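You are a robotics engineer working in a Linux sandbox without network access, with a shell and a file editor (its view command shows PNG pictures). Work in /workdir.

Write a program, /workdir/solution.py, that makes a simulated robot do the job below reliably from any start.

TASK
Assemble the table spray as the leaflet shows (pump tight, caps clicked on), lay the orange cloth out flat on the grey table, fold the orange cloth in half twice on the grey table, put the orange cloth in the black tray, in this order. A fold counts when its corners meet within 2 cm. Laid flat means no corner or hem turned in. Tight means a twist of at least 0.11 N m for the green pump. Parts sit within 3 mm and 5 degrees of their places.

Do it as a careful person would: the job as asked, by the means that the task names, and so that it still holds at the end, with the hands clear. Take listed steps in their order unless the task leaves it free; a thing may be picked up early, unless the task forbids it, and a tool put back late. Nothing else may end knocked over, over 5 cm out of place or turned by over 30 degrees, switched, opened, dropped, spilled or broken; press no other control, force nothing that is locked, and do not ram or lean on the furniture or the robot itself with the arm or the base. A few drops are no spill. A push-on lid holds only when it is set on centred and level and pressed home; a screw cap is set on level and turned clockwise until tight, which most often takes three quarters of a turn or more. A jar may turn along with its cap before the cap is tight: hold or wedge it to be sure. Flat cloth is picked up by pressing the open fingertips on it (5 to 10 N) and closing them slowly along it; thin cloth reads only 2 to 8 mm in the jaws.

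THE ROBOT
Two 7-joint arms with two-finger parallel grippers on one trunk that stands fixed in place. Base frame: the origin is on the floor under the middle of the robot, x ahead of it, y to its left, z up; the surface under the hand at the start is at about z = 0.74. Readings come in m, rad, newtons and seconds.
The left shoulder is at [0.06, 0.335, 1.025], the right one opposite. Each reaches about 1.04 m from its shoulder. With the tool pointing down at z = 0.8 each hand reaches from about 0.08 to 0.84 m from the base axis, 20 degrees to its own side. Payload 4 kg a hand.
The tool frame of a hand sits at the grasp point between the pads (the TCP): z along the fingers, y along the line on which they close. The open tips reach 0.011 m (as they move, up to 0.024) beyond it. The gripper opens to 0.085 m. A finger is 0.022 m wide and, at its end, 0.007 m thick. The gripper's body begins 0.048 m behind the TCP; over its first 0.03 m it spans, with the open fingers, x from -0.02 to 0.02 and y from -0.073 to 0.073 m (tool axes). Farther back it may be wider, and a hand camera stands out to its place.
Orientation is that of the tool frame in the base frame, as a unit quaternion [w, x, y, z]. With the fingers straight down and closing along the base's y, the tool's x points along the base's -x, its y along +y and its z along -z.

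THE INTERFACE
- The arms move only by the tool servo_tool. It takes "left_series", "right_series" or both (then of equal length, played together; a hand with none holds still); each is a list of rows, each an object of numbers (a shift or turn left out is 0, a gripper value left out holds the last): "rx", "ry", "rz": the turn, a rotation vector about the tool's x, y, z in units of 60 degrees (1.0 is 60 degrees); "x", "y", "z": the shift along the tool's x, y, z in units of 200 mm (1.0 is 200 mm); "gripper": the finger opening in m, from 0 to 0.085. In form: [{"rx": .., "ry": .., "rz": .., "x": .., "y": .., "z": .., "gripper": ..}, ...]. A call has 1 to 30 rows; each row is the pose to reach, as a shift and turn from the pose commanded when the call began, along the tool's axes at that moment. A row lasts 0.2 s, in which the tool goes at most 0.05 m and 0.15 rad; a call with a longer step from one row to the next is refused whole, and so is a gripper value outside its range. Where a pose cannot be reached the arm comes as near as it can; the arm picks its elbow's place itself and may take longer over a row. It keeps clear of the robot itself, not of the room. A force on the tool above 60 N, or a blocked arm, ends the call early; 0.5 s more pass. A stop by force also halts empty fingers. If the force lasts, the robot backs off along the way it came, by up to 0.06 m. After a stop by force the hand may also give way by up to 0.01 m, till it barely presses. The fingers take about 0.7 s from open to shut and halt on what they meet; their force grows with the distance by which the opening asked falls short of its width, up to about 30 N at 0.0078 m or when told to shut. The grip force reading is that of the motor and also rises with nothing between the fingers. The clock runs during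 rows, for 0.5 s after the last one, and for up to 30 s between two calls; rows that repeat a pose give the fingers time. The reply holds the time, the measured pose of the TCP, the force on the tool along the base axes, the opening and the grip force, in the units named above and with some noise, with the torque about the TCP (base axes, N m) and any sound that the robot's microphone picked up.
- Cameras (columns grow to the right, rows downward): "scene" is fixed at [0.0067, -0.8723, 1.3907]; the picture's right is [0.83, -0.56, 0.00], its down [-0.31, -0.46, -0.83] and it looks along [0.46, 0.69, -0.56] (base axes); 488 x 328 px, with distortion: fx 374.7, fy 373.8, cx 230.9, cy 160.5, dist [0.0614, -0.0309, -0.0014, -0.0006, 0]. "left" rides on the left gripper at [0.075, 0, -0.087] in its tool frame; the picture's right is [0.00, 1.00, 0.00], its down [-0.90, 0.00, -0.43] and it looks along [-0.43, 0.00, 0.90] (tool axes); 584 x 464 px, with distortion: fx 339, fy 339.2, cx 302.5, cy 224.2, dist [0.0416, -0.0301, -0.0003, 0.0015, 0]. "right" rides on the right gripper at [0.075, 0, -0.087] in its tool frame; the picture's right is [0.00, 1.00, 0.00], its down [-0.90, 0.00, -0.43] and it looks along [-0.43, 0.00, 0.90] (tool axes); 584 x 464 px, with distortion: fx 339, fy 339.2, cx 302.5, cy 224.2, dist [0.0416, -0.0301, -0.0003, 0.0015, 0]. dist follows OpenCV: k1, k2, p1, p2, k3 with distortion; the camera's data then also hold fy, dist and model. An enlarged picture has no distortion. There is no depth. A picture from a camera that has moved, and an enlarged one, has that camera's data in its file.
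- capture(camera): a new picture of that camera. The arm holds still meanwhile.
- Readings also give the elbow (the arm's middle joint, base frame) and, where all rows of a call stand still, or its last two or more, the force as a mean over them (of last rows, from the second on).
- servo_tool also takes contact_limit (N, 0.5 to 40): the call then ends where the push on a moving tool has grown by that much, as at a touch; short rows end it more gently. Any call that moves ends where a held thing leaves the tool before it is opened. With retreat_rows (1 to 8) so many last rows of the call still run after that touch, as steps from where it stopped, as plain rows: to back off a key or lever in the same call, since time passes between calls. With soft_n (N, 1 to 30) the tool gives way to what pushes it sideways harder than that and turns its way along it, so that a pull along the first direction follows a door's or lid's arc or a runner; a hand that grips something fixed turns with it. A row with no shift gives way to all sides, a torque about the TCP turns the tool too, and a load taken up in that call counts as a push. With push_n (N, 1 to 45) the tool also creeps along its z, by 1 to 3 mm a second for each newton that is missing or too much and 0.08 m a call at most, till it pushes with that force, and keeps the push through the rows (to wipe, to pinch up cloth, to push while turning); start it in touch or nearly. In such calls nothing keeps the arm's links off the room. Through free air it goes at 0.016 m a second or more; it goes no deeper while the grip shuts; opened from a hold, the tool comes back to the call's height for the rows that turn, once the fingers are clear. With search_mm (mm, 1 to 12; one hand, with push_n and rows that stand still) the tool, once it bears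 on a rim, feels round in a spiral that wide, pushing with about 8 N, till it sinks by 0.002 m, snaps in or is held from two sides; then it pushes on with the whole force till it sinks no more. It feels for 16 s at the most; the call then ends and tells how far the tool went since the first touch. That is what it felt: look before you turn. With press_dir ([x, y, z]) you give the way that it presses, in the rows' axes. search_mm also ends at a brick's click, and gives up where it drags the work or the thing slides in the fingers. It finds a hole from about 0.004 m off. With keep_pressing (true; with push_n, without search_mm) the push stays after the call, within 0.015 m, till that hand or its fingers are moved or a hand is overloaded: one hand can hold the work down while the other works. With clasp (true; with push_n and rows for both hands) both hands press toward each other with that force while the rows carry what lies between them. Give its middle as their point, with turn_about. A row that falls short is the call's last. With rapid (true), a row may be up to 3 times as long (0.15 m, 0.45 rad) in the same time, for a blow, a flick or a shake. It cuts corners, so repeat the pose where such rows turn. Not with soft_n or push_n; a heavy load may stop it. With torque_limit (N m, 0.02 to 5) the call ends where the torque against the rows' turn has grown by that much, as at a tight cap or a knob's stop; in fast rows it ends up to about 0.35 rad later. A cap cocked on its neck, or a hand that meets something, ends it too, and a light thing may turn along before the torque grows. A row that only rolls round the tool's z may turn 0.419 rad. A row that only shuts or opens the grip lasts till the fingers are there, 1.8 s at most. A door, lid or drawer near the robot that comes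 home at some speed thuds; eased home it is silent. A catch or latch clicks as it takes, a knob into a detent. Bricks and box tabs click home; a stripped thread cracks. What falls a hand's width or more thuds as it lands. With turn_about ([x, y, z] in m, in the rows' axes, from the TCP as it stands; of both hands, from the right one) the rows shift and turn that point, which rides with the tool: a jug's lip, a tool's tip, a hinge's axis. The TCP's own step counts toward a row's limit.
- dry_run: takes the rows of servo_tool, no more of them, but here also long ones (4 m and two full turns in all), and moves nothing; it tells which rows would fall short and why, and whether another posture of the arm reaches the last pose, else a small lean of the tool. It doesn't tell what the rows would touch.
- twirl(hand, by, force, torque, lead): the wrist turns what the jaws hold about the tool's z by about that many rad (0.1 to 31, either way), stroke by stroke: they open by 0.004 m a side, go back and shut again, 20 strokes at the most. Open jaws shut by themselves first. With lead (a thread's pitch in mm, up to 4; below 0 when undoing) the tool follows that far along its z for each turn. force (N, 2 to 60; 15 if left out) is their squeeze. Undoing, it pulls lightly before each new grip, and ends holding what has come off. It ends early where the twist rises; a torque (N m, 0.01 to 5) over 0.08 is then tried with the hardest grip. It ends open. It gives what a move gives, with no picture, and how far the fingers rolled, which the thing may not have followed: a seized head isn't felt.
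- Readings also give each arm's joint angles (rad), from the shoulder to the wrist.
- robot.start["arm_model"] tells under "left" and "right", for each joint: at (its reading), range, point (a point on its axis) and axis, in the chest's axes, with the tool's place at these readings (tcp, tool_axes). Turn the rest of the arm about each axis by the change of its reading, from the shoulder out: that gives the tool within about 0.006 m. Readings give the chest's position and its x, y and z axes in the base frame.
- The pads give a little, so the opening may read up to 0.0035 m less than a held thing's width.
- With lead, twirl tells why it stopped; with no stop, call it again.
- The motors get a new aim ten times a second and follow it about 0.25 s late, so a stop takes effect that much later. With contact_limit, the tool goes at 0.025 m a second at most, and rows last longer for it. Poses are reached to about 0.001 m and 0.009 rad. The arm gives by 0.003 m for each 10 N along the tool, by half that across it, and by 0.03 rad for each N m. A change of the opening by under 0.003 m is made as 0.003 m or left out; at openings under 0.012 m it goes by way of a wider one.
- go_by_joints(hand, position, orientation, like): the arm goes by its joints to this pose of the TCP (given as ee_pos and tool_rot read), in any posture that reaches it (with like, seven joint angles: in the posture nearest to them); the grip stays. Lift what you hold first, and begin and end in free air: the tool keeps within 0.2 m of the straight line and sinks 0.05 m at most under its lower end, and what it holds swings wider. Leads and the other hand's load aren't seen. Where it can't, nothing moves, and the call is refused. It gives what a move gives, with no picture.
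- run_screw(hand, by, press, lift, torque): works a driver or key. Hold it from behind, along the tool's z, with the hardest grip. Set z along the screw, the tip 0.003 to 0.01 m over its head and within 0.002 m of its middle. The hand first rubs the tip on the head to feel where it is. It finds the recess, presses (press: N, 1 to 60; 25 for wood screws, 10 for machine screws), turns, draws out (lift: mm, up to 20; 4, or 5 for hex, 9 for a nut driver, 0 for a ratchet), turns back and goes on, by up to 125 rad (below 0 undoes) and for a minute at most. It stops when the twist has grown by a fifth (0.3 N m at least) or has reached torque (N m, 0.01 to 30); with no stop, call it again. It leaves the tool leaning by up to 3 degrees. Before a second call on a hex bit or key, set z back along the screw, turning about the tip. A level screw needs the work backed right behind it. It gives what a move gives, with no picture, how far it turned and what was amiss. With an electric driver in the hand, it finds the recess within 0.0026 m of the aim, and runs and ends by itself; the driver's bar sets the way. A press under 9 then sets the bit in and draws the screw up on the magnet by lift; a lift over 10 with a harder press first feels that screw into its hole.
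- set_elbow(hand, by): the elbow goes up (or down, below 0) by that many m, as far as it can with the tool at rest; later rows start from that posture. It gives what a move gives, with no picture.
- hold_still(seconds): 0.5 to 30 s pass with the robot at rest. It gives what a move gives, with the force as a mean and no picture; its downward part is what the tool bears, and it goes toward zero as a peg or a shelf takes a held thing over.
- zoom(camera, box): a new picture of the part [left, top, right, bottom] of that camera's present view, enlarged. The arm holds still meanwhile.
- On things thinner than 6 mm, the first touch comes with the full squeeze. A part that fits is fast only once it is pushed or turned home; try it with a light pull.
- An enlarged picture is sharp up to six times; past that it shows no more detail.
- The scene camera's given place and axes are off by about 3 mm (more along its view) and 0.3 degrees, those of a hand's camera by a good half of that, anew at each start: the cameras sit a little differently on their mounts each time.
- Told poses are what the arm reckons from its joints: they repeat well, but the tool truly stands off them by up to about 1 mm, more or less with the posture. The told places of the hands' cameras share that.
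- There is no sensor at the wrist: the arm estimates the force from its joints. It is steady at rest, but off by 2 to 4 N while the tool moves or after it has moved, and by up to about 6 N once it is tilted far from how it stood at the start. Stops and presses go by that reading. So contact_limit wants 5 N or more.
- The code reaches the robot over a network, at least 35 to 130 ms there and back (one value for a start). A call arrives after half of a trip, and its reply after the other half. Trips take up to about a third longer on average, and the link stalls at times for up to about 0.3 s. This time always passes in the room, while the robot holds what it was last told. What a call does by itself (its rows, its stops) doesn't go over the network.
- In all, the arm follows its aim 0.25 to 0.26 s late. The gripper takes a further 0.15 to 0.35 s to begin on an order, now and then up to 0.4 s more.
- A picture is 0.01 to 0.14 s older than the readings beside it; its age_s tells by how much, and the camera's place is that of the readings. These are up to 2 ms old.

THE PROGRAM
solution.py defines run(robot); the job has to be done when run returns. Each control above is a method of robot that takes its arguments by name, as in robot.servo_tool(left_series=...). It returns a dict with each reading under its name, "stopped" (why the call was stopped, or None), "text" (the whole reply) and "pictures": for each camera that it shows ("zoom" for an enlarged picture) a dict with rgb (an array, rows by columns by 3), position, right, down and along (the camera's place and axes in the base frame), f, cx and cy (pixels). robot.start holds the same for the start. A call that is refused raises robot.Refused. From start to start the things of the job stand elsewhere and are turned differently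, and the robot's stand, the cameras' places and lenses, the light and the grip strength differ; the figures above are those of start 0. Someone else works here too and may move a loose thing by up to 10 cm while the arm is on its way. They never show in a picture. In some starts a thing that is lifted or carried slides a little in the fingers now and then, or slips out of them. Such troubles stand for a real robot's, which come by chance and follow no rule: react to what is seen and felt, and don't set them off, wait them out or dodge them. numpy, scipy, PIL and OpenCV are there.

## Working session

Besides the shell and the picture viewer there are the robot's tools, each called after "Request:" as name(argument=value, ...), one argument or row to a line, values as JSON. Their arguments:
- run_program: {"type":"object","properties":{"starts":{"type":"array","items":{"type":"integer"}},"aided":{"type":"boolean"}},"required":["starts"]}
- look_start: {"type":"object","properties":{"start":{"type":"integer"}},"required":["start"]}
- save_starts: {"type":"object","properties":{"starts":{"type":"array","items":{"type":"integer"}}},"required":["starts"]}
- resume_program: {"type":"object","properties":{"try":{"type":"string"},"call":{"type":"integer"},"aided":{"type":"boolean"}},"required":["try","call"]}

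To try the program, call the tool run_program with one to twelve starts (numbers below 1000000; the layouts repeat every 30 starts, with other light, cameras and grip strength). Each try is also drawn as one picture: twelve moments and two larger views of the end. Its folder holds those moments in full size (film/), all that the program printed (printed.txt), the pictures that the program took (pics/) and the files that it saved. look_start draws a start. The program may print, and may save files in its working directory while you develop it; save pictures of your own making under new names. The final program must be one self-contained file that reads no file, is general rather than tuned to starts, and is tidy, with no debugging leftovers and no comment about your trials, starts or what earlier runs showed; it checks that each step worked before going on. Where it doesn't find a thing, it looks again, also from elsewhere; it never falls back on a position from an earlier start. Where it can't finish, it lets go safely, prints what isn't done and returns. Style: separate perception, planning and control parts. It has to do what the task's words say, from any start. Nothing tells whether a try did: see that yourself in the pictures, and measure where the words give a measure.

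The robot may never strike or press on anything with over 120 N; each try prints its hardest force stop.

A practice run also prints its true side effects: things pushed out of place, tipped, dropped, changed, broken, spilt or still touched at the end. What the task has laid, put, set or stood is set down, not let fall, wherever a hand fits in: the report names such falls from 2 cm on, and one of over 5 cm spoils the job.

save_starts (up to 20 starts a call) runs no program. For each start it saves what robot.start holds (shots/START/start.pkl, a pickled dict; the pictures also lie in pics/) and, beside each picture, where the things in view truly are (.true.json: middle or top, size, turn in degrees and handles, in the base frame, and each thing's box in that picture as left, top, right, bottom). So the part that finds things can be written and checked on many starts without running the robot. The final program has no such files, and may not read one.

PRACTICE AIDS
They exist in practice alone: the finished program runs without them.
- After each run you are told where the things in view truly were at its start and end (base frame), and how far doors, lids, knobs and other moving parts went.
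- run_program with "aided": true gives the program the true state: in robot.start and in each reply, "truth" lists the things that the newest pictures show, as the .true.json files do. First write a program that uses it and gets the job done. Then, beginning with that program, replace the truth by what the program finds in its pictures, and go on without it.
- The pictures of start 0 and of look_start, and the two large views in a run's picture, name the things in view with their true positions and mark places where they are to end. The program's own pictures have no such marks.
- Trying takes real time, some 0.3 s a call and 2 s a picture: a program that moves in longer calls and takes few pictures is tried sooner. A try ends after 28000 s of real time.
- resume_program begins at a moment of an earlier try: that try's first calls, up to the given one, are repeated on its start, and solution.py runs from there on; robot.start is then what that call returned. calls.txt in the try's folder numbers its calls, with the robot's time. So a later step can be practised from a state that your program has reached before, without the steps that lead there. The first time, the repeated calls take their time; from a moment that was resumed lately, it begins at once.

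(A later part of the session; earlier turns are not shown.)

```bash
cd /workdir; cat src/12_solids.py src/22_cloth.py src/24_room.py
```

```text
@dataclass(frozen=True)
class Post:
    """An upright cylinder that stands on the table."""
    xy: np.ndarray
    radius: float
    height: float

    def distance(self, points):
        out = np.linalg.norm(points[:, :2] - self.xy, axis=1) - self.radius
        over = points[:, 2] - TABLE_Z - self.height
        return np.where((out > 0) & (over > 0), np.hypot(out, over), np.maximum(out, over))


@dataclass(frozen=True)
class Block:
    """A box that stands on the table; its side toward -angle leans back by slope for each unit of height."""
    xy: np.ndarray
    angle: float
    half: tuple
    height: float
    slope: float = 0.0
    hollow: bool = False

    def distance(self, points):
        along = (points[:, :2] - self.xy) @ heading(self.angle)
        across = (points[:, :2] - self.xy) @ heading(self.angle + 90)
        rise = points[:, 2] - TABLE_Z
        front = (self.slope * rise - along - self.half[0]) / math.hypot(1.0, self.slope)
        gaps = np.array([np.maximum(front, along - self.half[0]), np.abs(across) - self.half[1]])
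        level = np.where((gaps > 0).all(axis=0), np.hypot(*gaps), gaps.max(axis=0))
        return np.maximum(np.maximum(level, -0.003 - level) if self.hollow else level, rise - self.height)


@dataclass(frozen=True)
class Heap:
    """Something low with a convex outline (anticlockwise)."""
    hull: np.ndarray
    height: float

    def distance(self, points):
        outward = np.array([-left_of(unit(edge)) for edge in np.roll(self.hull, -1, axis=0) - self.hull])
        out = ((points[:, None, :2] - self.hull) * outward).sum(axis=2).max(axis=1)
        return np.maximum(out, points[:, 2] - TABLE_Z - self.height)



# ======================================================================================
# Perception: the cloth
# ======================================================================================

CLOTH_SIDE, HEM_WIDTH = 0.295, 0.006
STEP = 0.002                                      # between the points of an outline


@dataclass(frozen=True)
class Cloth:
    """The cloth from above: its outline (anticlockwise), where that is hem, every place that shows hem,
    and those of them that lie well inside the outline."""
    outline: np.ndarray
    hem: np.ndarray
    bands: np.ndarray
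    seams: np.ndarray
    whole: bool

    @property
    def area(self):
        return cv2.contourArea(self.outline.astype(np.float32))

    @property
    def centre(self):
        return (self.outline.min(axis=0) + self.outline.max(axis=0)) / 2

    @property
    def centroid(self):
        moments = cv2.moments((self.outline - self.centre).astype(np.float32))
        return self.centre + np.array([moments["m10"], moments["m01"]]) / moments["m00"]

    def as_heap(self):
        hull = cv2.approxPolyDP(cv2.convexHull(self.outline.astype(np.float32)), 0.004, True)
        return Heap(hull[:, 0].astype(float), 0.05)

    def point(self, index):
        return self.outline[index % len(self.outline)]

    def stretch(self, index, start, end):
        """Indices of the outline from start to end (m) onward from index."""
        return (index + np.arange(round(start / STEP), round(end / STEP) + 1)) % len(self.outline)

    def depth(self, xy):
        """How far a point lies inside the outline."""
        return cv2.pointPolygonTest(self.outline.astype(np.float32), (float(xy[0]), float(xy[1])), True)

    def bends(self, span=0.02):
        """The outline's turn at each point, in degrees; convex is positive."""
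        shift = round(span / STEP)
        before, after = self.outline - np.roll(self.outline, shift, 0), np.roll(self.outline, -shift, 0) - self.outline
        return np.degrees(np.arctan2(before[:, 0] * after[:, 1] - before[:, 1] * after[:, 0], (before * after).sum(1)))

    def true_corners(self):
        """Indices of the roughly square tips that have a hem on both sides."""
        bends = self.bends()
        tips = np.flatnonzero((bends == ndimage.maximum_filter1d(bends, 21, mode="wrap")) & (bends > 50) & (bends < 128))
        return [int(tip) for tip in tips if self.hem[self.stretch(tip, -0.022, 0.022)].mean() > 0.62]

    def quadrangle(self):
        """The four corners where the sides' lines meet, and how far the outline stays short of each."""
        box = cv2.boxPoints(cv2.minAreaRect(self.outline.astype(np.float32) * 1000)) / 1000
        tips = sorted(int(np.argmin(np.linalg.norm(self.outline - corner, axis=1))) for corner in box)
        corners = []
        for tip in tips:
            (p, a), (q, b) = (line_through(self.outline[self.stretch(tip, *part)])
                              for part in ((-0.07, -0.02), (0.02, 0.07)))
            across = a @ left_of(b)
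            corners.append(p + a * ((q - p) @ left_of(b)) / across if abs(across) > 0.3 else self.point(tip))
        return np.array(corners), np.array([max(0.0, -self.depth(corner)) for corner in corners])


def lies_flat(cloth):
    corners, gaps = cloth.quadrangle()
    sides = side_lengths(corners)
    return bool(cloth.whole and sides.min() > 0.285 and sides.max() < 0.307 and gaps.max() < 0.0065
                and cloth.area > 0.082 and cloth.hem.mean() > 0.94)


def lies_halved(cloth):
    """Whether it is a strip as long as the cloth and half as wide, with the hems of both layers together."""
    sides = np.sort(side_lengths(cloth.quadrangle()[0]))
    return bool(cloth.whole and 0.135 < sides[0] and sides[1] < 0.154 and 0.283 < sides[2] and sides[3] < 0.309
                and len(cloth.seams) < 150)


@dataclass(frozen=True)
class Stack:
    """The twice folded cloth: the corner of its outline where the layers end, the two sides that start there (first
    the one that leads to the spine), how far along each of them the top layer begins, the same for the covered layers
    as far as it is known, and whether the middle is free of hems that are turned back."""
    corner: np.ndarray
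    sides: np.ndarray
    short: np.ndarray
    covered: np.ndarray
    smooth: bool

    @property
    def ways(self):
        return self.sides / np.linalg.norm(self.sides, axis=1, keepdims=True)

    @property
    def top_corner(self):
        return self.corner + self.short @ self.ways

    @property
    def hidden(self):
        """How far short a covered layer may end: that also leaves the stack longer than half the cloth."""
        return np.maximum(self.covered, 2 * np.linalg.norm(self.sides, axis=1) - 0.298)

    @property
    def spread(self):
        """About how far apart the corners lie."""
        return norm(np.maximum(self.short, self.hidden))

    @property
    def slip(self):
        """The shift that would bring the top corner amid the others."""
        return (np.clip(self.hidden / 2, 0.002, 0.008) - self.short) @ self.ways


def top_inset(cloth, corner, ways):
    """How far along two ways from a corner of the outline the top layer begins: it is what the innermost hem encloses."""
    offsets = grid((0.0, 0.0), (0.075, 0.075), 0.001)
    patches = ndimage.label(KDTree((cloth.bands - corner) @ np.linalg.inv(ways)).query(offsets)[0] > HEM_WIDTH)[0]
    if not patches[-1, -1]:
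        return offsets[-1, -1]
    top = offsets[patches == patches[-1, -1]]
    return top[top.sum(axis=1) < top.sum(axis=1).min() + 0.004].min(axis=0) - 2 * HEM_WIDTH


def as_stack(cloth, spine_way, covered):
    """None if the cloth does not lie twice folded."""
    corners, gaps = cloth.quadrangle()
    lengths = side_lengths(corners)
    if not (cloth.whole and 0.25 < cloth.hem.mean() < 0.8 and 0.13 < lengths.min() and lengths.max() < 0.17):
        return None
    free = int(np.argmax(np.linalg.norm(corners - cloth.outline[~cloth.hem].mean(axis=0), axis=1)))
    if gaps[free] > 0.015:
        return None
    sides = np.array(sorted(corners[[free - 1, free - 3]] - corners[free], key=lambda side: -side @ spine_way))
    ways = np.array([unit(side) for side in sides])
    amid = np.count_nonzero(((cloth.seams - corners[free]) @ ways.T).min(axis=1) > 0.05)
    return Stack(corners[free], sides, top_inset(cloth, corners[free], ways), covered, amid < 15)


def covered_ends(strip, stack):
    """How far short of the stack's corner its covered layers end, going by the strip that it was folded from."""
    corners, (along, across) = strip.quadrangle()[0], stack.ways
    stayed, turned = (corners[np.argmin(np.linalg.norm(corners - stack.corner - along * reach, axis=1))]
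                      for reach in (0.0, CLOTH_SIDE))
    lower = stack.ways @ (stayed - stack.corner) + np.maximum(top_inset(strip, stayed, stack.ways), 0.0)
    return np.maximum(lower, (0.0, top_inset(strip, turned, np.array([-along, across]))[1]))


def lies_in(cloth, tray):
    return bool(cloth.whole and tray.distance(on_table(cloth.outline, -0.02)).max() < -0.004)


def side_toward(corners, way):
    """The middle of the quadrangle's side that faces that way, its outward normal, and the depth behind it."""
    ends = np.roll(corners, -1, axis=0)
    normals = np.array([-left_of(unit(edge)) for edge in ends - corners])
    side = int(np.argmax(normals @ way))
    middles = (corners + ends) / 2
    return middles[side], normals[side], float((middles[side] - middles[side - 2]) @ normals[side])


def line_through(points):
    middle = points.mean(axis=0)
    return middle, np.linalg.svd(points - middle, full_matrices=False)[2][0]


def side_lengths(corners):
    return np.linalg.norm(corners - np.roll(corners, -1, axis=0), axis=1)


def resampled(loop):
    """A closed line as points STEP apart, anticlockwise."""
    if cv2.contourArea(loop.astype(np.float32), oriented=True) < 0:
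        loop = loop[::-1]
    loop = ndimage.gaussian_filter1d(np.asarray(loop, float), 1.2, axis=0, mode="wrap")
    loop = np.vstack([loop, loop[:1]])
    run = np.r_[0, np.cumsum(np.linalg.norm(np.diff(loop, axis=0), axis=1))]
    marks = np.arange(0, run[-1] - STEP / 2, STEP)
    return np.c_[np.interp(marks, run, loop[:, 0]), np.interp(marks, run, loop[:, 1])]


def find_squint(sightings):
    """How far off its told axis a camera looks, from (view, cloth) pairs taken in one place half a turn apart:
    the error turns with the camera. Zero if they do not show the same."""
    seen = np.array([cloth.centroid for _, cloth in sightings])
    if len(seen) < 2 or norm(seen[0] - seen[1]) > 0.014 or norm(sightings[0][0].origin - sightings[1][0].origin) > 0.01:
        return np.zeros(2)
    return np.mean([(view.project(on_table(xy)) - view.project(on_table(seen.mean(axis=0))))[0] / view.matrix[0, 0]
                    for (view, _), xy in zip(sightings, seen)], axis=0)


def find_cloth(view, height=0.004):
    """The largest orange patch, or None. The hem is yellower than the rest."""
    patches, _ = cv2.findContours(view.orange().astype(np.uint8), cv2.RETR_EXTERNAL, cv2.CHAIN_APPROX_NONE)
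    if not patches:
        return None
    patch = max(patches, key=cv2.contourArea)
    outline = view.on_level(patch[:, 0], height)
    if len(patch) < 40 or not 0.003 < cv2.contourArea(outline.astype(np.float32)) < 0.3:
        return None
    outline = resampled(outline)
    inside = cv2.drawContours(np.zeros(view.clear.shape, np.uint8), [patch], -1, 1, -1)
    hidden = cv2.dilate(np.pad(~view.clear, 1, constant_values=True).astype(np.uint8), np.ones((5, 5)))[1:-1, 1:-1]

    pixel = (view.origin[2] - TABLE_Z) / view.matrix[0, 0]
    smooth = cv2.GaussianBlur(view.rgb, (0, 0), 0.0008 / pixel)
    tint = smooth[..., 1] / np.maximum(smooth[..., 0], 0.02)
    tint /= np.median(tint[inside > 0])
    along = np.roll(outline, -3, 0) - np.roll(outline, 3, 0)
    inward = np.c_[-along[:, 1], along[:, 0]] / np.maximum(np.linalg.norm(along, axis=1, keepdims=True), 1e-9)
    band = np.mean([view.sample(tint, on_table(outline + inward * depth, height)) for depth in (0.003, 0.0045)], axis=0)
    hem = ndimage.uniform_filter1d(np.nan_to_num(band), 3, mode="wrap") > 1.11
    depth = cv2.distanceTransform(inside, cv2.DIST_L2, 3) * pixel

    def hems_beyond(least):
        rows, columns = np.nonzero((tint > 1.14) & (depth > least))
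        places = view.on_level(np.c_[columns, rows], height) if len(rows) else np.zeros((0, 2))
        return np.unique(np.round(places / STEP), axis=0) * STEP

    return Cloth(outline, hem, hems_beyond(0.002), hems_beyond(0.013), not (hidden & inside).any())

# ======================================================================================
# Perception: the table's edge, the tray and the leaflet
# ======================================================================================

TRAY_HALF, TRAY_HEIGHT, TRAY_FLOOR = 0.11, 0.03, 0.004
LEAFLET_HALF, LEAFLET_HEIGHT = (0.0965, 0.21), 0.265
CLEAR_TRAY = 0.5                                  # the least score that shows the tray


def grid(low, high, step):
    return np.stack(np.meshgrid(*(np.arange(a, b, step) for a, b in zip(low, high)), indexing="ij"), axis=-1)


def mean_seen(values, axis=0):
    """The mean of what is not NaN; zero where all is."""
    return np.nansum(values, axis=axis) / np.maximum(np.isfinite(values).sum(axis=axis), 1)


def find_edge(views, inward, start, end):
    """Where the table begins on the way from start to end along inward: the last long step from dark up to grey."""
    runs = grid((start, -0.75), (end, 0.75), 0.002)[:, ::3]
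    places, steps = on_table(runs[..., :1] * inward + runs[..., 1:] * left_of(inward)), []
    for view in views:
        light = view.sample(view.rgb.max(axis=2), places)
        steps.append(np.clip(np.log((light[4:] + 0.03) / (light[:-4] + 0.03)), -0.3, 0.3) * (light[4:] > 0.45))
    steps = np.concatenate(steps, axis=1)
    strength = mean_seen(steps, axis=1) * (np.isfinite(steps).sum(axis=1) > 50)
    return float(runs[np.flatnonzero(strength > 0.7 * strength.max())[-1], 0, 0]) if strength.max() > 0.12 else None


def tray_contrast(view, shade, places, angle):
    """How much darker than just outside it is just inside the rim of a tray at each of the places."""
    along = np.linspace(-0.09, 0.09, 13)[:, None]
    sides = [[heading(angle + turn) * (TRAY_HALF + out) + heading(angle + turn + 90) * along
              for turn in (0, 90, 180, 270)] for out in (0.005, -0.005)]
    outer, inner = view.sample(shade, on_table(np.array(sides)[..., None, :] + places, TRAY_HEIGHT))
    return np.sqrt(np.clip(np.nan_to_num(outer - inner, nan=0.1).mean(axis=1), 0.0, 0.8)).mean(axis=0)


def find_tray(view):
    """(how clearly it shows, the tray): a square with a dark rim."""
    shade = np.log(view.rgb.max(axis=2) + 0.05)
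    pixel = (view.origin[2] - TABLE_Z) / view.matrix[0, 0]
    middle, angle = view.origin[:2], 45.0
    for reach, step, swing, turn in ((0.3, 0.012, 45, 7.5), (0.016, 0.003, 8, 2), (0.003, 0.0007, 2, 0.5)):
        smooth = cv2.GaussianBlur(shade, (0, 0), max(0.6 * step, 0.002) / pixel)
        places = grid(middle - reach, middle + reach, step).reshape(-1, 2)
        angles = angle + np.arange(-swing, swing, turn)
        scores = np.array([tray_contrast(view, smooth, places, angle) for angle in angles])
        row, column = np.unravel_index(np.argmax(scores), scores.shape)
        middle, angle = places[column], float(angles[row])
    return float(scores.max()), Block(middle, angle, (TRAY_HALF, TRAY_HALF), TRAY_HEIGHT)


def stereo_points(first, second):
    """The places in space of the details that both views show."""
    sift, details = cv2.SIFT_create(contrastThreshold=0.015), []
    for view in (first, second):
        image = cv2.resize(np.clip(view.rgb.mean(axis=2) * 170, 0, 255).astype(np.uint8), None, fx=2, fy=2)
        keys, marks = sift.detectAndCompute(image, cv2.resize(view.clear.astype(np.uint8), None, fx=2, fy=2))
        if len(keys) < 2:
            return np.zeros((0, 3))
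        details.append((view.rays([np.array(key.pt) / 2 - 0.25 for key in keys]), marks))
    pairs = [(a.queryIdx, a.trainIdx) for a, b in cv2.BFMatcher().knnMatch(details[0][1], details[1][1], k=2)
             if a.distance < 0.8 * b.distance]
    a, b = (rays[[pair[k] for pair in pairs]] for k, (rays, _) in enumerate(details))
    base, normal = second.origin - first.origin, np.cross(a, b)
    square = np.maximum((normal ** 2).sum(axis=1), 1e-9)
    points = first.origin + a * ((np.cross(base, b) * normal).sum(axis=1) / square)[:, None]
    return points[np.abs(normal @ base) / np.sqrt(square) < 0.002]


def find_leaflet(points):
    """The leaflet, from the details that lie in one steep plane above the table; None if there is no such plane."""
    points = points[(points[:, 2] > TABLE_Z + 0.015) & (points[:, 2] < TABLE_Z + 0.3)
                    & (points[:, 0] > 0.4) & (points[:, 0] < 1.1)]
    if len(points) < 25:
        return None
    terms = np.c_[np.ones(len(points)), points[:, 1], points[:, 2] - TABLE_Z]
    trios = np.random.default_rng(0).integers(len(points), size=(400, 3))
    planes = np.einsum("nij,nj->ni", np.linalg.pinv(terms[trios]), points[trios, 0])
    fits = (np.abs(planes @ terms.T - points[:, 0]) < 0.005) & (np.abs(planes[:, 1:]) < 1.0).all(axis=1, keepdims=True)
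    face = fits[np.argmax(fits.sum(axis=1))]
    if face.sum() < 25:
        return None
    foot, skew, slope = np.linalg.lstsq(terms[face], points[face, 0], rcond=None)[0]
    back = unit([1.0, -skew])
    across = np.sort(points[face, :2] @ left_of(back))
    middle = (across[1] + across[-2]) / 2
    unsure = max(0.0, LEAFLET_HALF[1] - (across[-2] - middle) - 0.01)
    return Block(back * (foot * back[0] + LEAFLET_HALF[0]) + left_of(back) * middle, bearing(back),
                 (LEAFLET_HALF[0], LEAFLET_HALF[1] + unsure), LEAFLET_HEIGHT, slope * back[0])
```

```bash
cd /workdir; cat src/26_parts.py src/28_survey.py src/30_planning.py
```

```text
# ======================================================================================
# Perception: the parts of the spray
# ======================================================================================


@dataclass(frozen=True)
class Part:
    """A round part. From above it shows a disc, its mark; the other heights are counted from its own underside."""
    name: str
    colour: str
    radius: float
    height: float
    mark_radius: float
    mark_height: float
    grip: float                                   # of the TCP that takes it
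    seat: float = 0.0                             # its underside over the table, once it is fitted
    stands: float = 0.0                           # and before that
    rim: float = 0.0                              # where its coloured side begins


BOTTLE = Part("bottle", "hole", 0.021, 0.127, 0.008, 0.127, grip=0.1)
RING = Part("yellow ring", "yellow", 0.016, 0.009, 0.016, 0.009, grip=0.0255, seat=0.103)
PUMP = Part("green pump", "green", 0.0145, 0.118, 0.0145, 0.098, grip=0.1085, seat=0.03, stands=0.01, rim=0.082)
BUTTON = Part("spray button", "white", 0.008, 0.017, 0.008, 0.017, grip=0.029, seat=0.141)
COVER = Part("blue cover", "blue", 0.0145, 0.033, 0.0145, 0.033, grip=0.033, seat=0.132)
PARTS = (BOTTLE, RING, PUMP, BUTTON, COVER)
CLEAR_MARK, FAINT_MARK = 0.13, 0.08               # the least scores that show a part: anywhere, and where it is expected


def likeness(view, colour, most=0.5):
    """An image that is high where the picture has that colour."""
    red, green, blue = np.moveaxis(cv2.GaussianBlur(view.rgb, (0, 0), 0.7), 2, 0) + 0.06
    if colour == "white":
        return np.log(np.minimum(np.minimum(red, green), blue))
    if colour == "hole":
        return -np.log(np.minimum(red, green))
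    lead = {"yellow": np.minimum(np.log(green / blue), 2 * np.log(1.45 * green / red)),
            "green": np.log(green / np.maximum(red, blue)) * 1.5,
            "blue": np.log(blue / np.maximum(red, green)) * 1.5}[colour]
    return np.clip(lead, 0.0, most)


def hidden_by(solid, view, places, height):
    """Whether the solid stands between the camera and the places at that height."""
    points = on_table(places.reshape(-1, 2), height)
    shares = (np.linspace(height, max(solid.height, height), 7) - height) / (view.origin[2] - TABLE_Z - height)
    gaps = [solid.distance(points + (view.origin - points) * share) for share in shares]
    return (np.min(gaps, axis=0) < 0.004).reshape(places.shape[:-1])


def mark_scores(view, part, places, step, height):
    """For each place of a grid: how far the part's mark there would stand out on its three weakest sides."""
    image = view.sample(likeness(view, part.colour), on_table(places, height))
    unseen, image = np.isnan(image), np.nan_to_num(image)
    size = round(0.026 / step)
    x, y = np.mgrid[-size:size + 1, -size:size + 1] * step
    out, octant = np.hypot(x, y) - part.mark_radius, (np.degrees(np.arctan2(y, x)) + 22.5) % 360 // 45

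    def mean_over(cells):
        return cv2.filter2D(image, -1, cells / cells.sum())

    body = (out < -0.0007) & (out > (-0.0045 if part is RING else -0.008))
    around = (out > 0.0012) & (out < (0.009 if part is BOTTLE else 0.006))
    inside = mean_over(body)
    sides = np.sort([inside - mean_over(around & (octant == k)) for k in range(8)], axis=0)
    scores = np.minimum(sides[2:5].mean(axis=0), 0.6)
    if part is BOTTLE:
        scores = np.minimum(scores, 0.35 - mean_over(around))
    if part is BUTTON:
        scores = np.minimum(scores, inside + 0.25)
    return np.where(ndimage.maximum_filter(unseen, round(2 * part.mark_radius / step) + 3), np.nan, scores)


def find_part(views, part, low, high, solids=(), height=None, step=0.0015):
    """(how clearly it shows, its place): the best place within a box, as all the views that see it judge it."""
    height = part.stands + part.mark_height if height is None else height
    places, scores = grid(np.array(low) - 0.03, np.array(high) + 0.03, step), []
    for view in views:
        score = ndimage.maximum_filter(np.nan_to_num(mark_scores(view, part, places, step, height), nan=-9.0), 3)
        for solid in solids:
            coarse = hidden_by(solid, view, places[::4, ::4], height)
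            score[np.kron(coarse, np.ones((4, 4), bool))[:score.shape[0], :score.shape[1]]] = -9.0
        scores.append(np.where(score > -9.0, score, np.nan))
    total = np.nansum(scores, axis=0) / (np.isfinite(scores).sum(axis=0) + 0.7)
    for solid in solids:
        total[solid.distance(on_table(places.reshape(-1, 2), -0.02)).reshape(total.shape) < 0.0] = 0.0
    within = ((places >= low) & (places <= high)).all(axis=2)
    index = np.unravel_index(np.argmax(np.where(within, ndimage.gaussian_filter(total, 0.8), -9.0)), total.shape)
    return float(total[index]), places[index]


def centre_mark(view, part, xy, height):
    """The middle of the part's mark near xy, from a circle of its size fitted to its edge; None if there is none."""
    pixel = (view.origin[2] - TABLE_Z - height) / view.matrix[0, 0]
    image = likeness(view, part.colour, most=1.0)
    image = cv2.GaussianBlur(-np.exp(-image) if part is BOTTLE else image, (0, 0), 0.0003 / pixel)
    spokes = np.array([heading(angle) for angle in range(0, 360, 5)])
    for span in (0.003, 0.0015, 0.0012):
        radii = part.mark_radius + np.arange(-span, span, 0.0001)
        values = view.sample(image, on_table(xy + spokes[:, None] * radii[:, None], height))
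        falls = np.nan_to_num(values[:, :-4] - values[:, 4:])
        edge = xy + spokes * radii[np.argmax(falls, axis=1) + 2, None]
        clear = falls.max(axis=1) > max(0.015, 0.2 * np.percentile(falls.max(axis=1), 75))
        if clear.mean() < 0.6:
            return None
        fit = least_squares(lambda circle: np.linalg.norm(edge[clear] - circle[:2], axis=1) - circle[2],
                            [*xy, part.mark_radius], loss="cauchy", f_scale=0.0002, x_scale=0.001)
        xy = fit.x[:2]
    round_share = np.count_nonzero(np.abs(fit.fun) < 0.0004) / len(spokes)
    return xy if round_share > 0.78 and abs(fit.x[2] - part.mark_radius) < 0.0009 else None


def gap_below(view, part, xy):
    """How far the part stands above its seat on the bottle at xy, seen from the side; None if it is not there."""
    gaps = np.arange(-0.008, 0.03, 0.0002)
    front = [xy + heading(bearing(view.origin[:2] - xy) + angle) * part.radius for angle in range(-30, 31, 10)]
    points = on_table(front, part.seat + part.rim)[:, None] + gaps[:, None] * UP
    coloured = mean_seen(view.sample(likeness(view, part.colour), points)) > 0.2
    band = np.flatnonzero(ndimage.binary_opening(coloured, np.ones(8)))
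    return float(gaps[band[0]]) if len(band) else None

@dataclass(frozen=True)
class Mat:
    """The free patch of table where the cloth is worked; a stroke that lays it out ends at x = end."""
    end: float
    y: float

    @property
    def centre(self):
        return np.array([self.end + 0.037 - CLOTH_SIDE / 2, self.y])


@dataclass
class Room:
    """Where things were last seen."""
    edge: float                                   # x of the table's near edge
    left_end: float                               # y up to which the table is seen to go
    leaflet: Block
    tray: Block = None
    cloth: Cloth = None
    stand: np.ndarray = None
    mat: Mat = None
    places: dict = field(default_factory=dict)    # of the bottle and of the parts that are still loose
    bottle_height: float = BOTTLE.height

    def fixtures(self):
        return [self.leaflet, self.tray, Post(self.stand, 0.041, 0.092)]

    def solids(self, without=()):
        """What the hands have to keep off."""
        heights = {part: part.stands + part.height for part in PARTS} | {BOTTLE: self.bottle_height}
        posts = [Post(xy, part.radius, heights[part]) for part, xy in self.places.items() if part not in without]
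        return self.fixtures()[:2 if PUMP in without else 3] + posts

    def obstacles(self, without=()):
        return self.solids(without) + [self.cloth.as_heap()]

    def loose(self):
        return [xy for part, xy in self.places.items() if part is not BOTTLE]

    def note(self, part, xy):
        self.places[part] = xy
        if part is PUMP and norm(xy - (xy if self.stand is None else self.stand)) < 0.12:
            self.stand = xy


# ======================================================================================
# Planning: reach and clearance
# ======================================================================================

UPPER_ARM, FOREARM = 0.4208, 0.3143
TRAVEL_Z = 1.02
AMPLE = 0.03                                      # more clearance than this is worth no more

HAND_BALLS = np.array([
    [0, 0, -0.07, 0.024], [0, 0.022, -0.08, 0.022], [0, -0.022, -0.08, 0.022],
    [0, 0.055, -0.072, 0.018], [0, -0.055, -0.072, 0.018],
    [0, 0, -0.125, 0.041], [0, 0, -0.165, 0.041], [0, 0, -0.21, 0.043], [0, 0, -0.26, 0.05], [0, 0, -0.31, 0.065],
    [0.08, 0, -0.098, 0.021], [0.052, 0, -0.115, 0.012], [0.056, 0.022, -0.152, 0.024], [0.056, -0.022, -0.152, 0.024],
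    [-0.039, 0, -0.095, 0.024], [-0.039, 0, -0.108, 0.022]])


def finger_balls(opening):
    """Spheres (x, y, z, radius) in the tool frame round both fingers."""
    tip, half = tip_reach(opening), opening / 2
    one = [[x, half + 0.004, tip - back, 0.0065] for x in (-0.006, 0.006) for back in (0.006, 0.018, 0.03)]
    one += [[0, half + 0.016, tip - 0.052, 0.017], [0, half / 2 + 0.037, tip - 0.07, 0.017]]
    return np.array(one + [[x, -y, z, radius] for x, y, z, radius in one])


def hand_balls(pose, opening):
    balls = np.vstack([HAND_BALLS, finger_balls(opening)])
    return pose.p + balls[:, :3] @ pose.axes.T, balls[:, 3]


def elbow_place(side, pose):
    """About where the arm puts its elbow: up, and a little to the outside."""
    line = pose.wrist - SHOULDER[side]
    length = min(max(norm(line), 0.2), UPPER_ARM + FOREARM)
    along = (UPPER_ARM ** 2 - FOREARM ** 2 + length ** 2) / (2 * length)
    way, outward = unit(line), np.array([-0.2, math.copysign(0.25, SHOULDER[side][1]), 1.0])
    return SHOULDER[side] + way * along + unit(outward - way * (outward @ way)) * math.sqrt(
        max(UPPER_ARM ** 2 - along ** 2, 0.0))


def reach_margin(side, pose):
    """How far (m; angles scaled to suit) the pose lies inside what the arm can do."""
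    line = pose.wrist - SHOULDER[side]
    bend = math.degrees(math.acos(np.clip(unit(pose.wrist - elbow_place(side, pose)) @ pose.axes[:, 2], -1, 1)))
    centres, radii = hand_balls(pose, 0.04)
    columns = min(float((Post(shoulder[:2], 0.07, 0.36).distance(centres) - radii).min()) for shoulder in SHOULDER.values())
    return min(0.725 - norm(line), norm(line) - 0.255, norm(line[:2]) - 0.12, (113 - bend) * 0.003,
               (162 - abs(wrist_roll(side, pose))) * 0.002, columns - 0.01)


def clearance(pose, opening, solids):
    centres, radii = hand_balls(pose, opening)
    body = len(HAND_BALLS)
    gaps = [(centres[:body, 2] - radii[:body]).min() - TABLE_Z]
    return float(min(gaps + [(solid.distance(centres) - radii).min() for solid in solids]))


def arm_balls(side, pose, opening):
    centres, radii = hand_balls(pose, opening)
    links = np.vstack([np.linspace(pose.wrist, elbow_place(side, pose), 7),
                       np.linspace(elbow_place(side, pose), SHOULDER[side], 8)])
    return np.vstack([centres, links]), np.r_[radii, np.full(len(links), 0.06)]


def arm_gap(poses, opening):
    """The least distance between the two arms."""
    (a, ra), (b, rb) = (arm_balls(side, poses[side], opening) for side in SIDES)
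    return float((np.linalg.norm(a[:, None] - b[None], axis=2) - ra[:, None] - rb[None]).min())


def fitness(side, poses, opening, solids):
    """The tightest margin of one hand over the poses; below zero they will not do."""
    return min([AMPLE] + [min(reach_margin(side, pose), clearance(pose, opening, solids) - 0.005) for pose in poses])


def pair_gap(routes, opening):
    """The margin between the arms on their routes, and above where these begin."""
    left, right = ([overhead(side, routes[side][0]), *routes[side]] for side in SIDES)
    return min([AMPLE] + [arm_gap(dict(zip(SIDES, poses)), opening) - 0.02 for poses in zip(left, right)])


def best(options):
    """Of (score, plan) pairs, the one with the highest score."""
    return max(options, key=lambda option: option[0], default=(-math.inf, None))


def overhead(side, pose, share=1.0):
    """The pose on the way up to the height for travel, where the hand is not too near level; drawn in as far as the
    arm's length demands."""
    top = replace(pose.at_z(max(pose.p[2], TRAVEL_Z)), lean=pose.lean * 45.0 / max(norm(pose.lean), 45.0))
    pose = pose.toward(top, share)
    line = pose.wrist - SHOULDER[side]
    beyond = norm(line[:2]) - math.sqrt(max(0.72 ** 2 - line[2] ** 2, 0.0))
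    return pose.shifted(-unit(line * [1, 1, 0]) * max(beyond, 0.0))


def parked(side):
    """Where an idle hand waits, out of the other's way and out of its pictures."""
    return Pose(np.array([0.41, math.copysign(0.54, SHOULDER[side][1]), 1.04]), 180.0)


def view_pose(xy, height, back, yaw):
    """The hand's pose whose camera looks down on xy from that height, and from so far back."""
    lean = -heading(yaw) * 15 + AHEAD * math.degrees(back / height)
    return Pose(np.zeros(3), yaw, lean).placing(CAMERA_AT, at(xy - AHEAD * back, height))


def plan_view(xy, height, solids, sides=SIDES):
    """A hand and a pose whose camera looks straight down on xy, from as near that height as it can."""
    def rate(side, lower, back, yaw):
        pose = view_pose(xy, height - lower, back, yaw)
        margin = min(fitness(side, [pose], 0.085, solids), 0.01)
        nearer = -abs(xy[1] - SHOULDER[side][1])
        return 30 * margin - lower - 1.5 * back - 2e-4 * abs(yaw - 180) + 0.01 * nearer, (side, pose)

    return best(rate(side, lower, back, yaw) for side in sides for lower in (0.0, 0.03, 0.06, 0.1)
                for back in (0.0, 0.04, 0.09) for yaw in (180.0, 90.0, 270.0))[1]


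def plan_twin_views(side, xy, solids):
    """Two poses, half a turn apart, that hold the hand's camera in the same place over xy; none if it cannot."""
    for back, height, yaw in itertools.product((0.0, 0.05, 0.1, 0.15), (0.46, 0.43, 0.4), (90.0, 70.0, 110.0, 50.0, 130.0)):
        poses = [view_pose(xy, height, back, yaw + turn) for turn in (0.0, 180.0)]
        if fitness(side, poses, 0.085, solids) > 0.005:
            return poses
    return []
```

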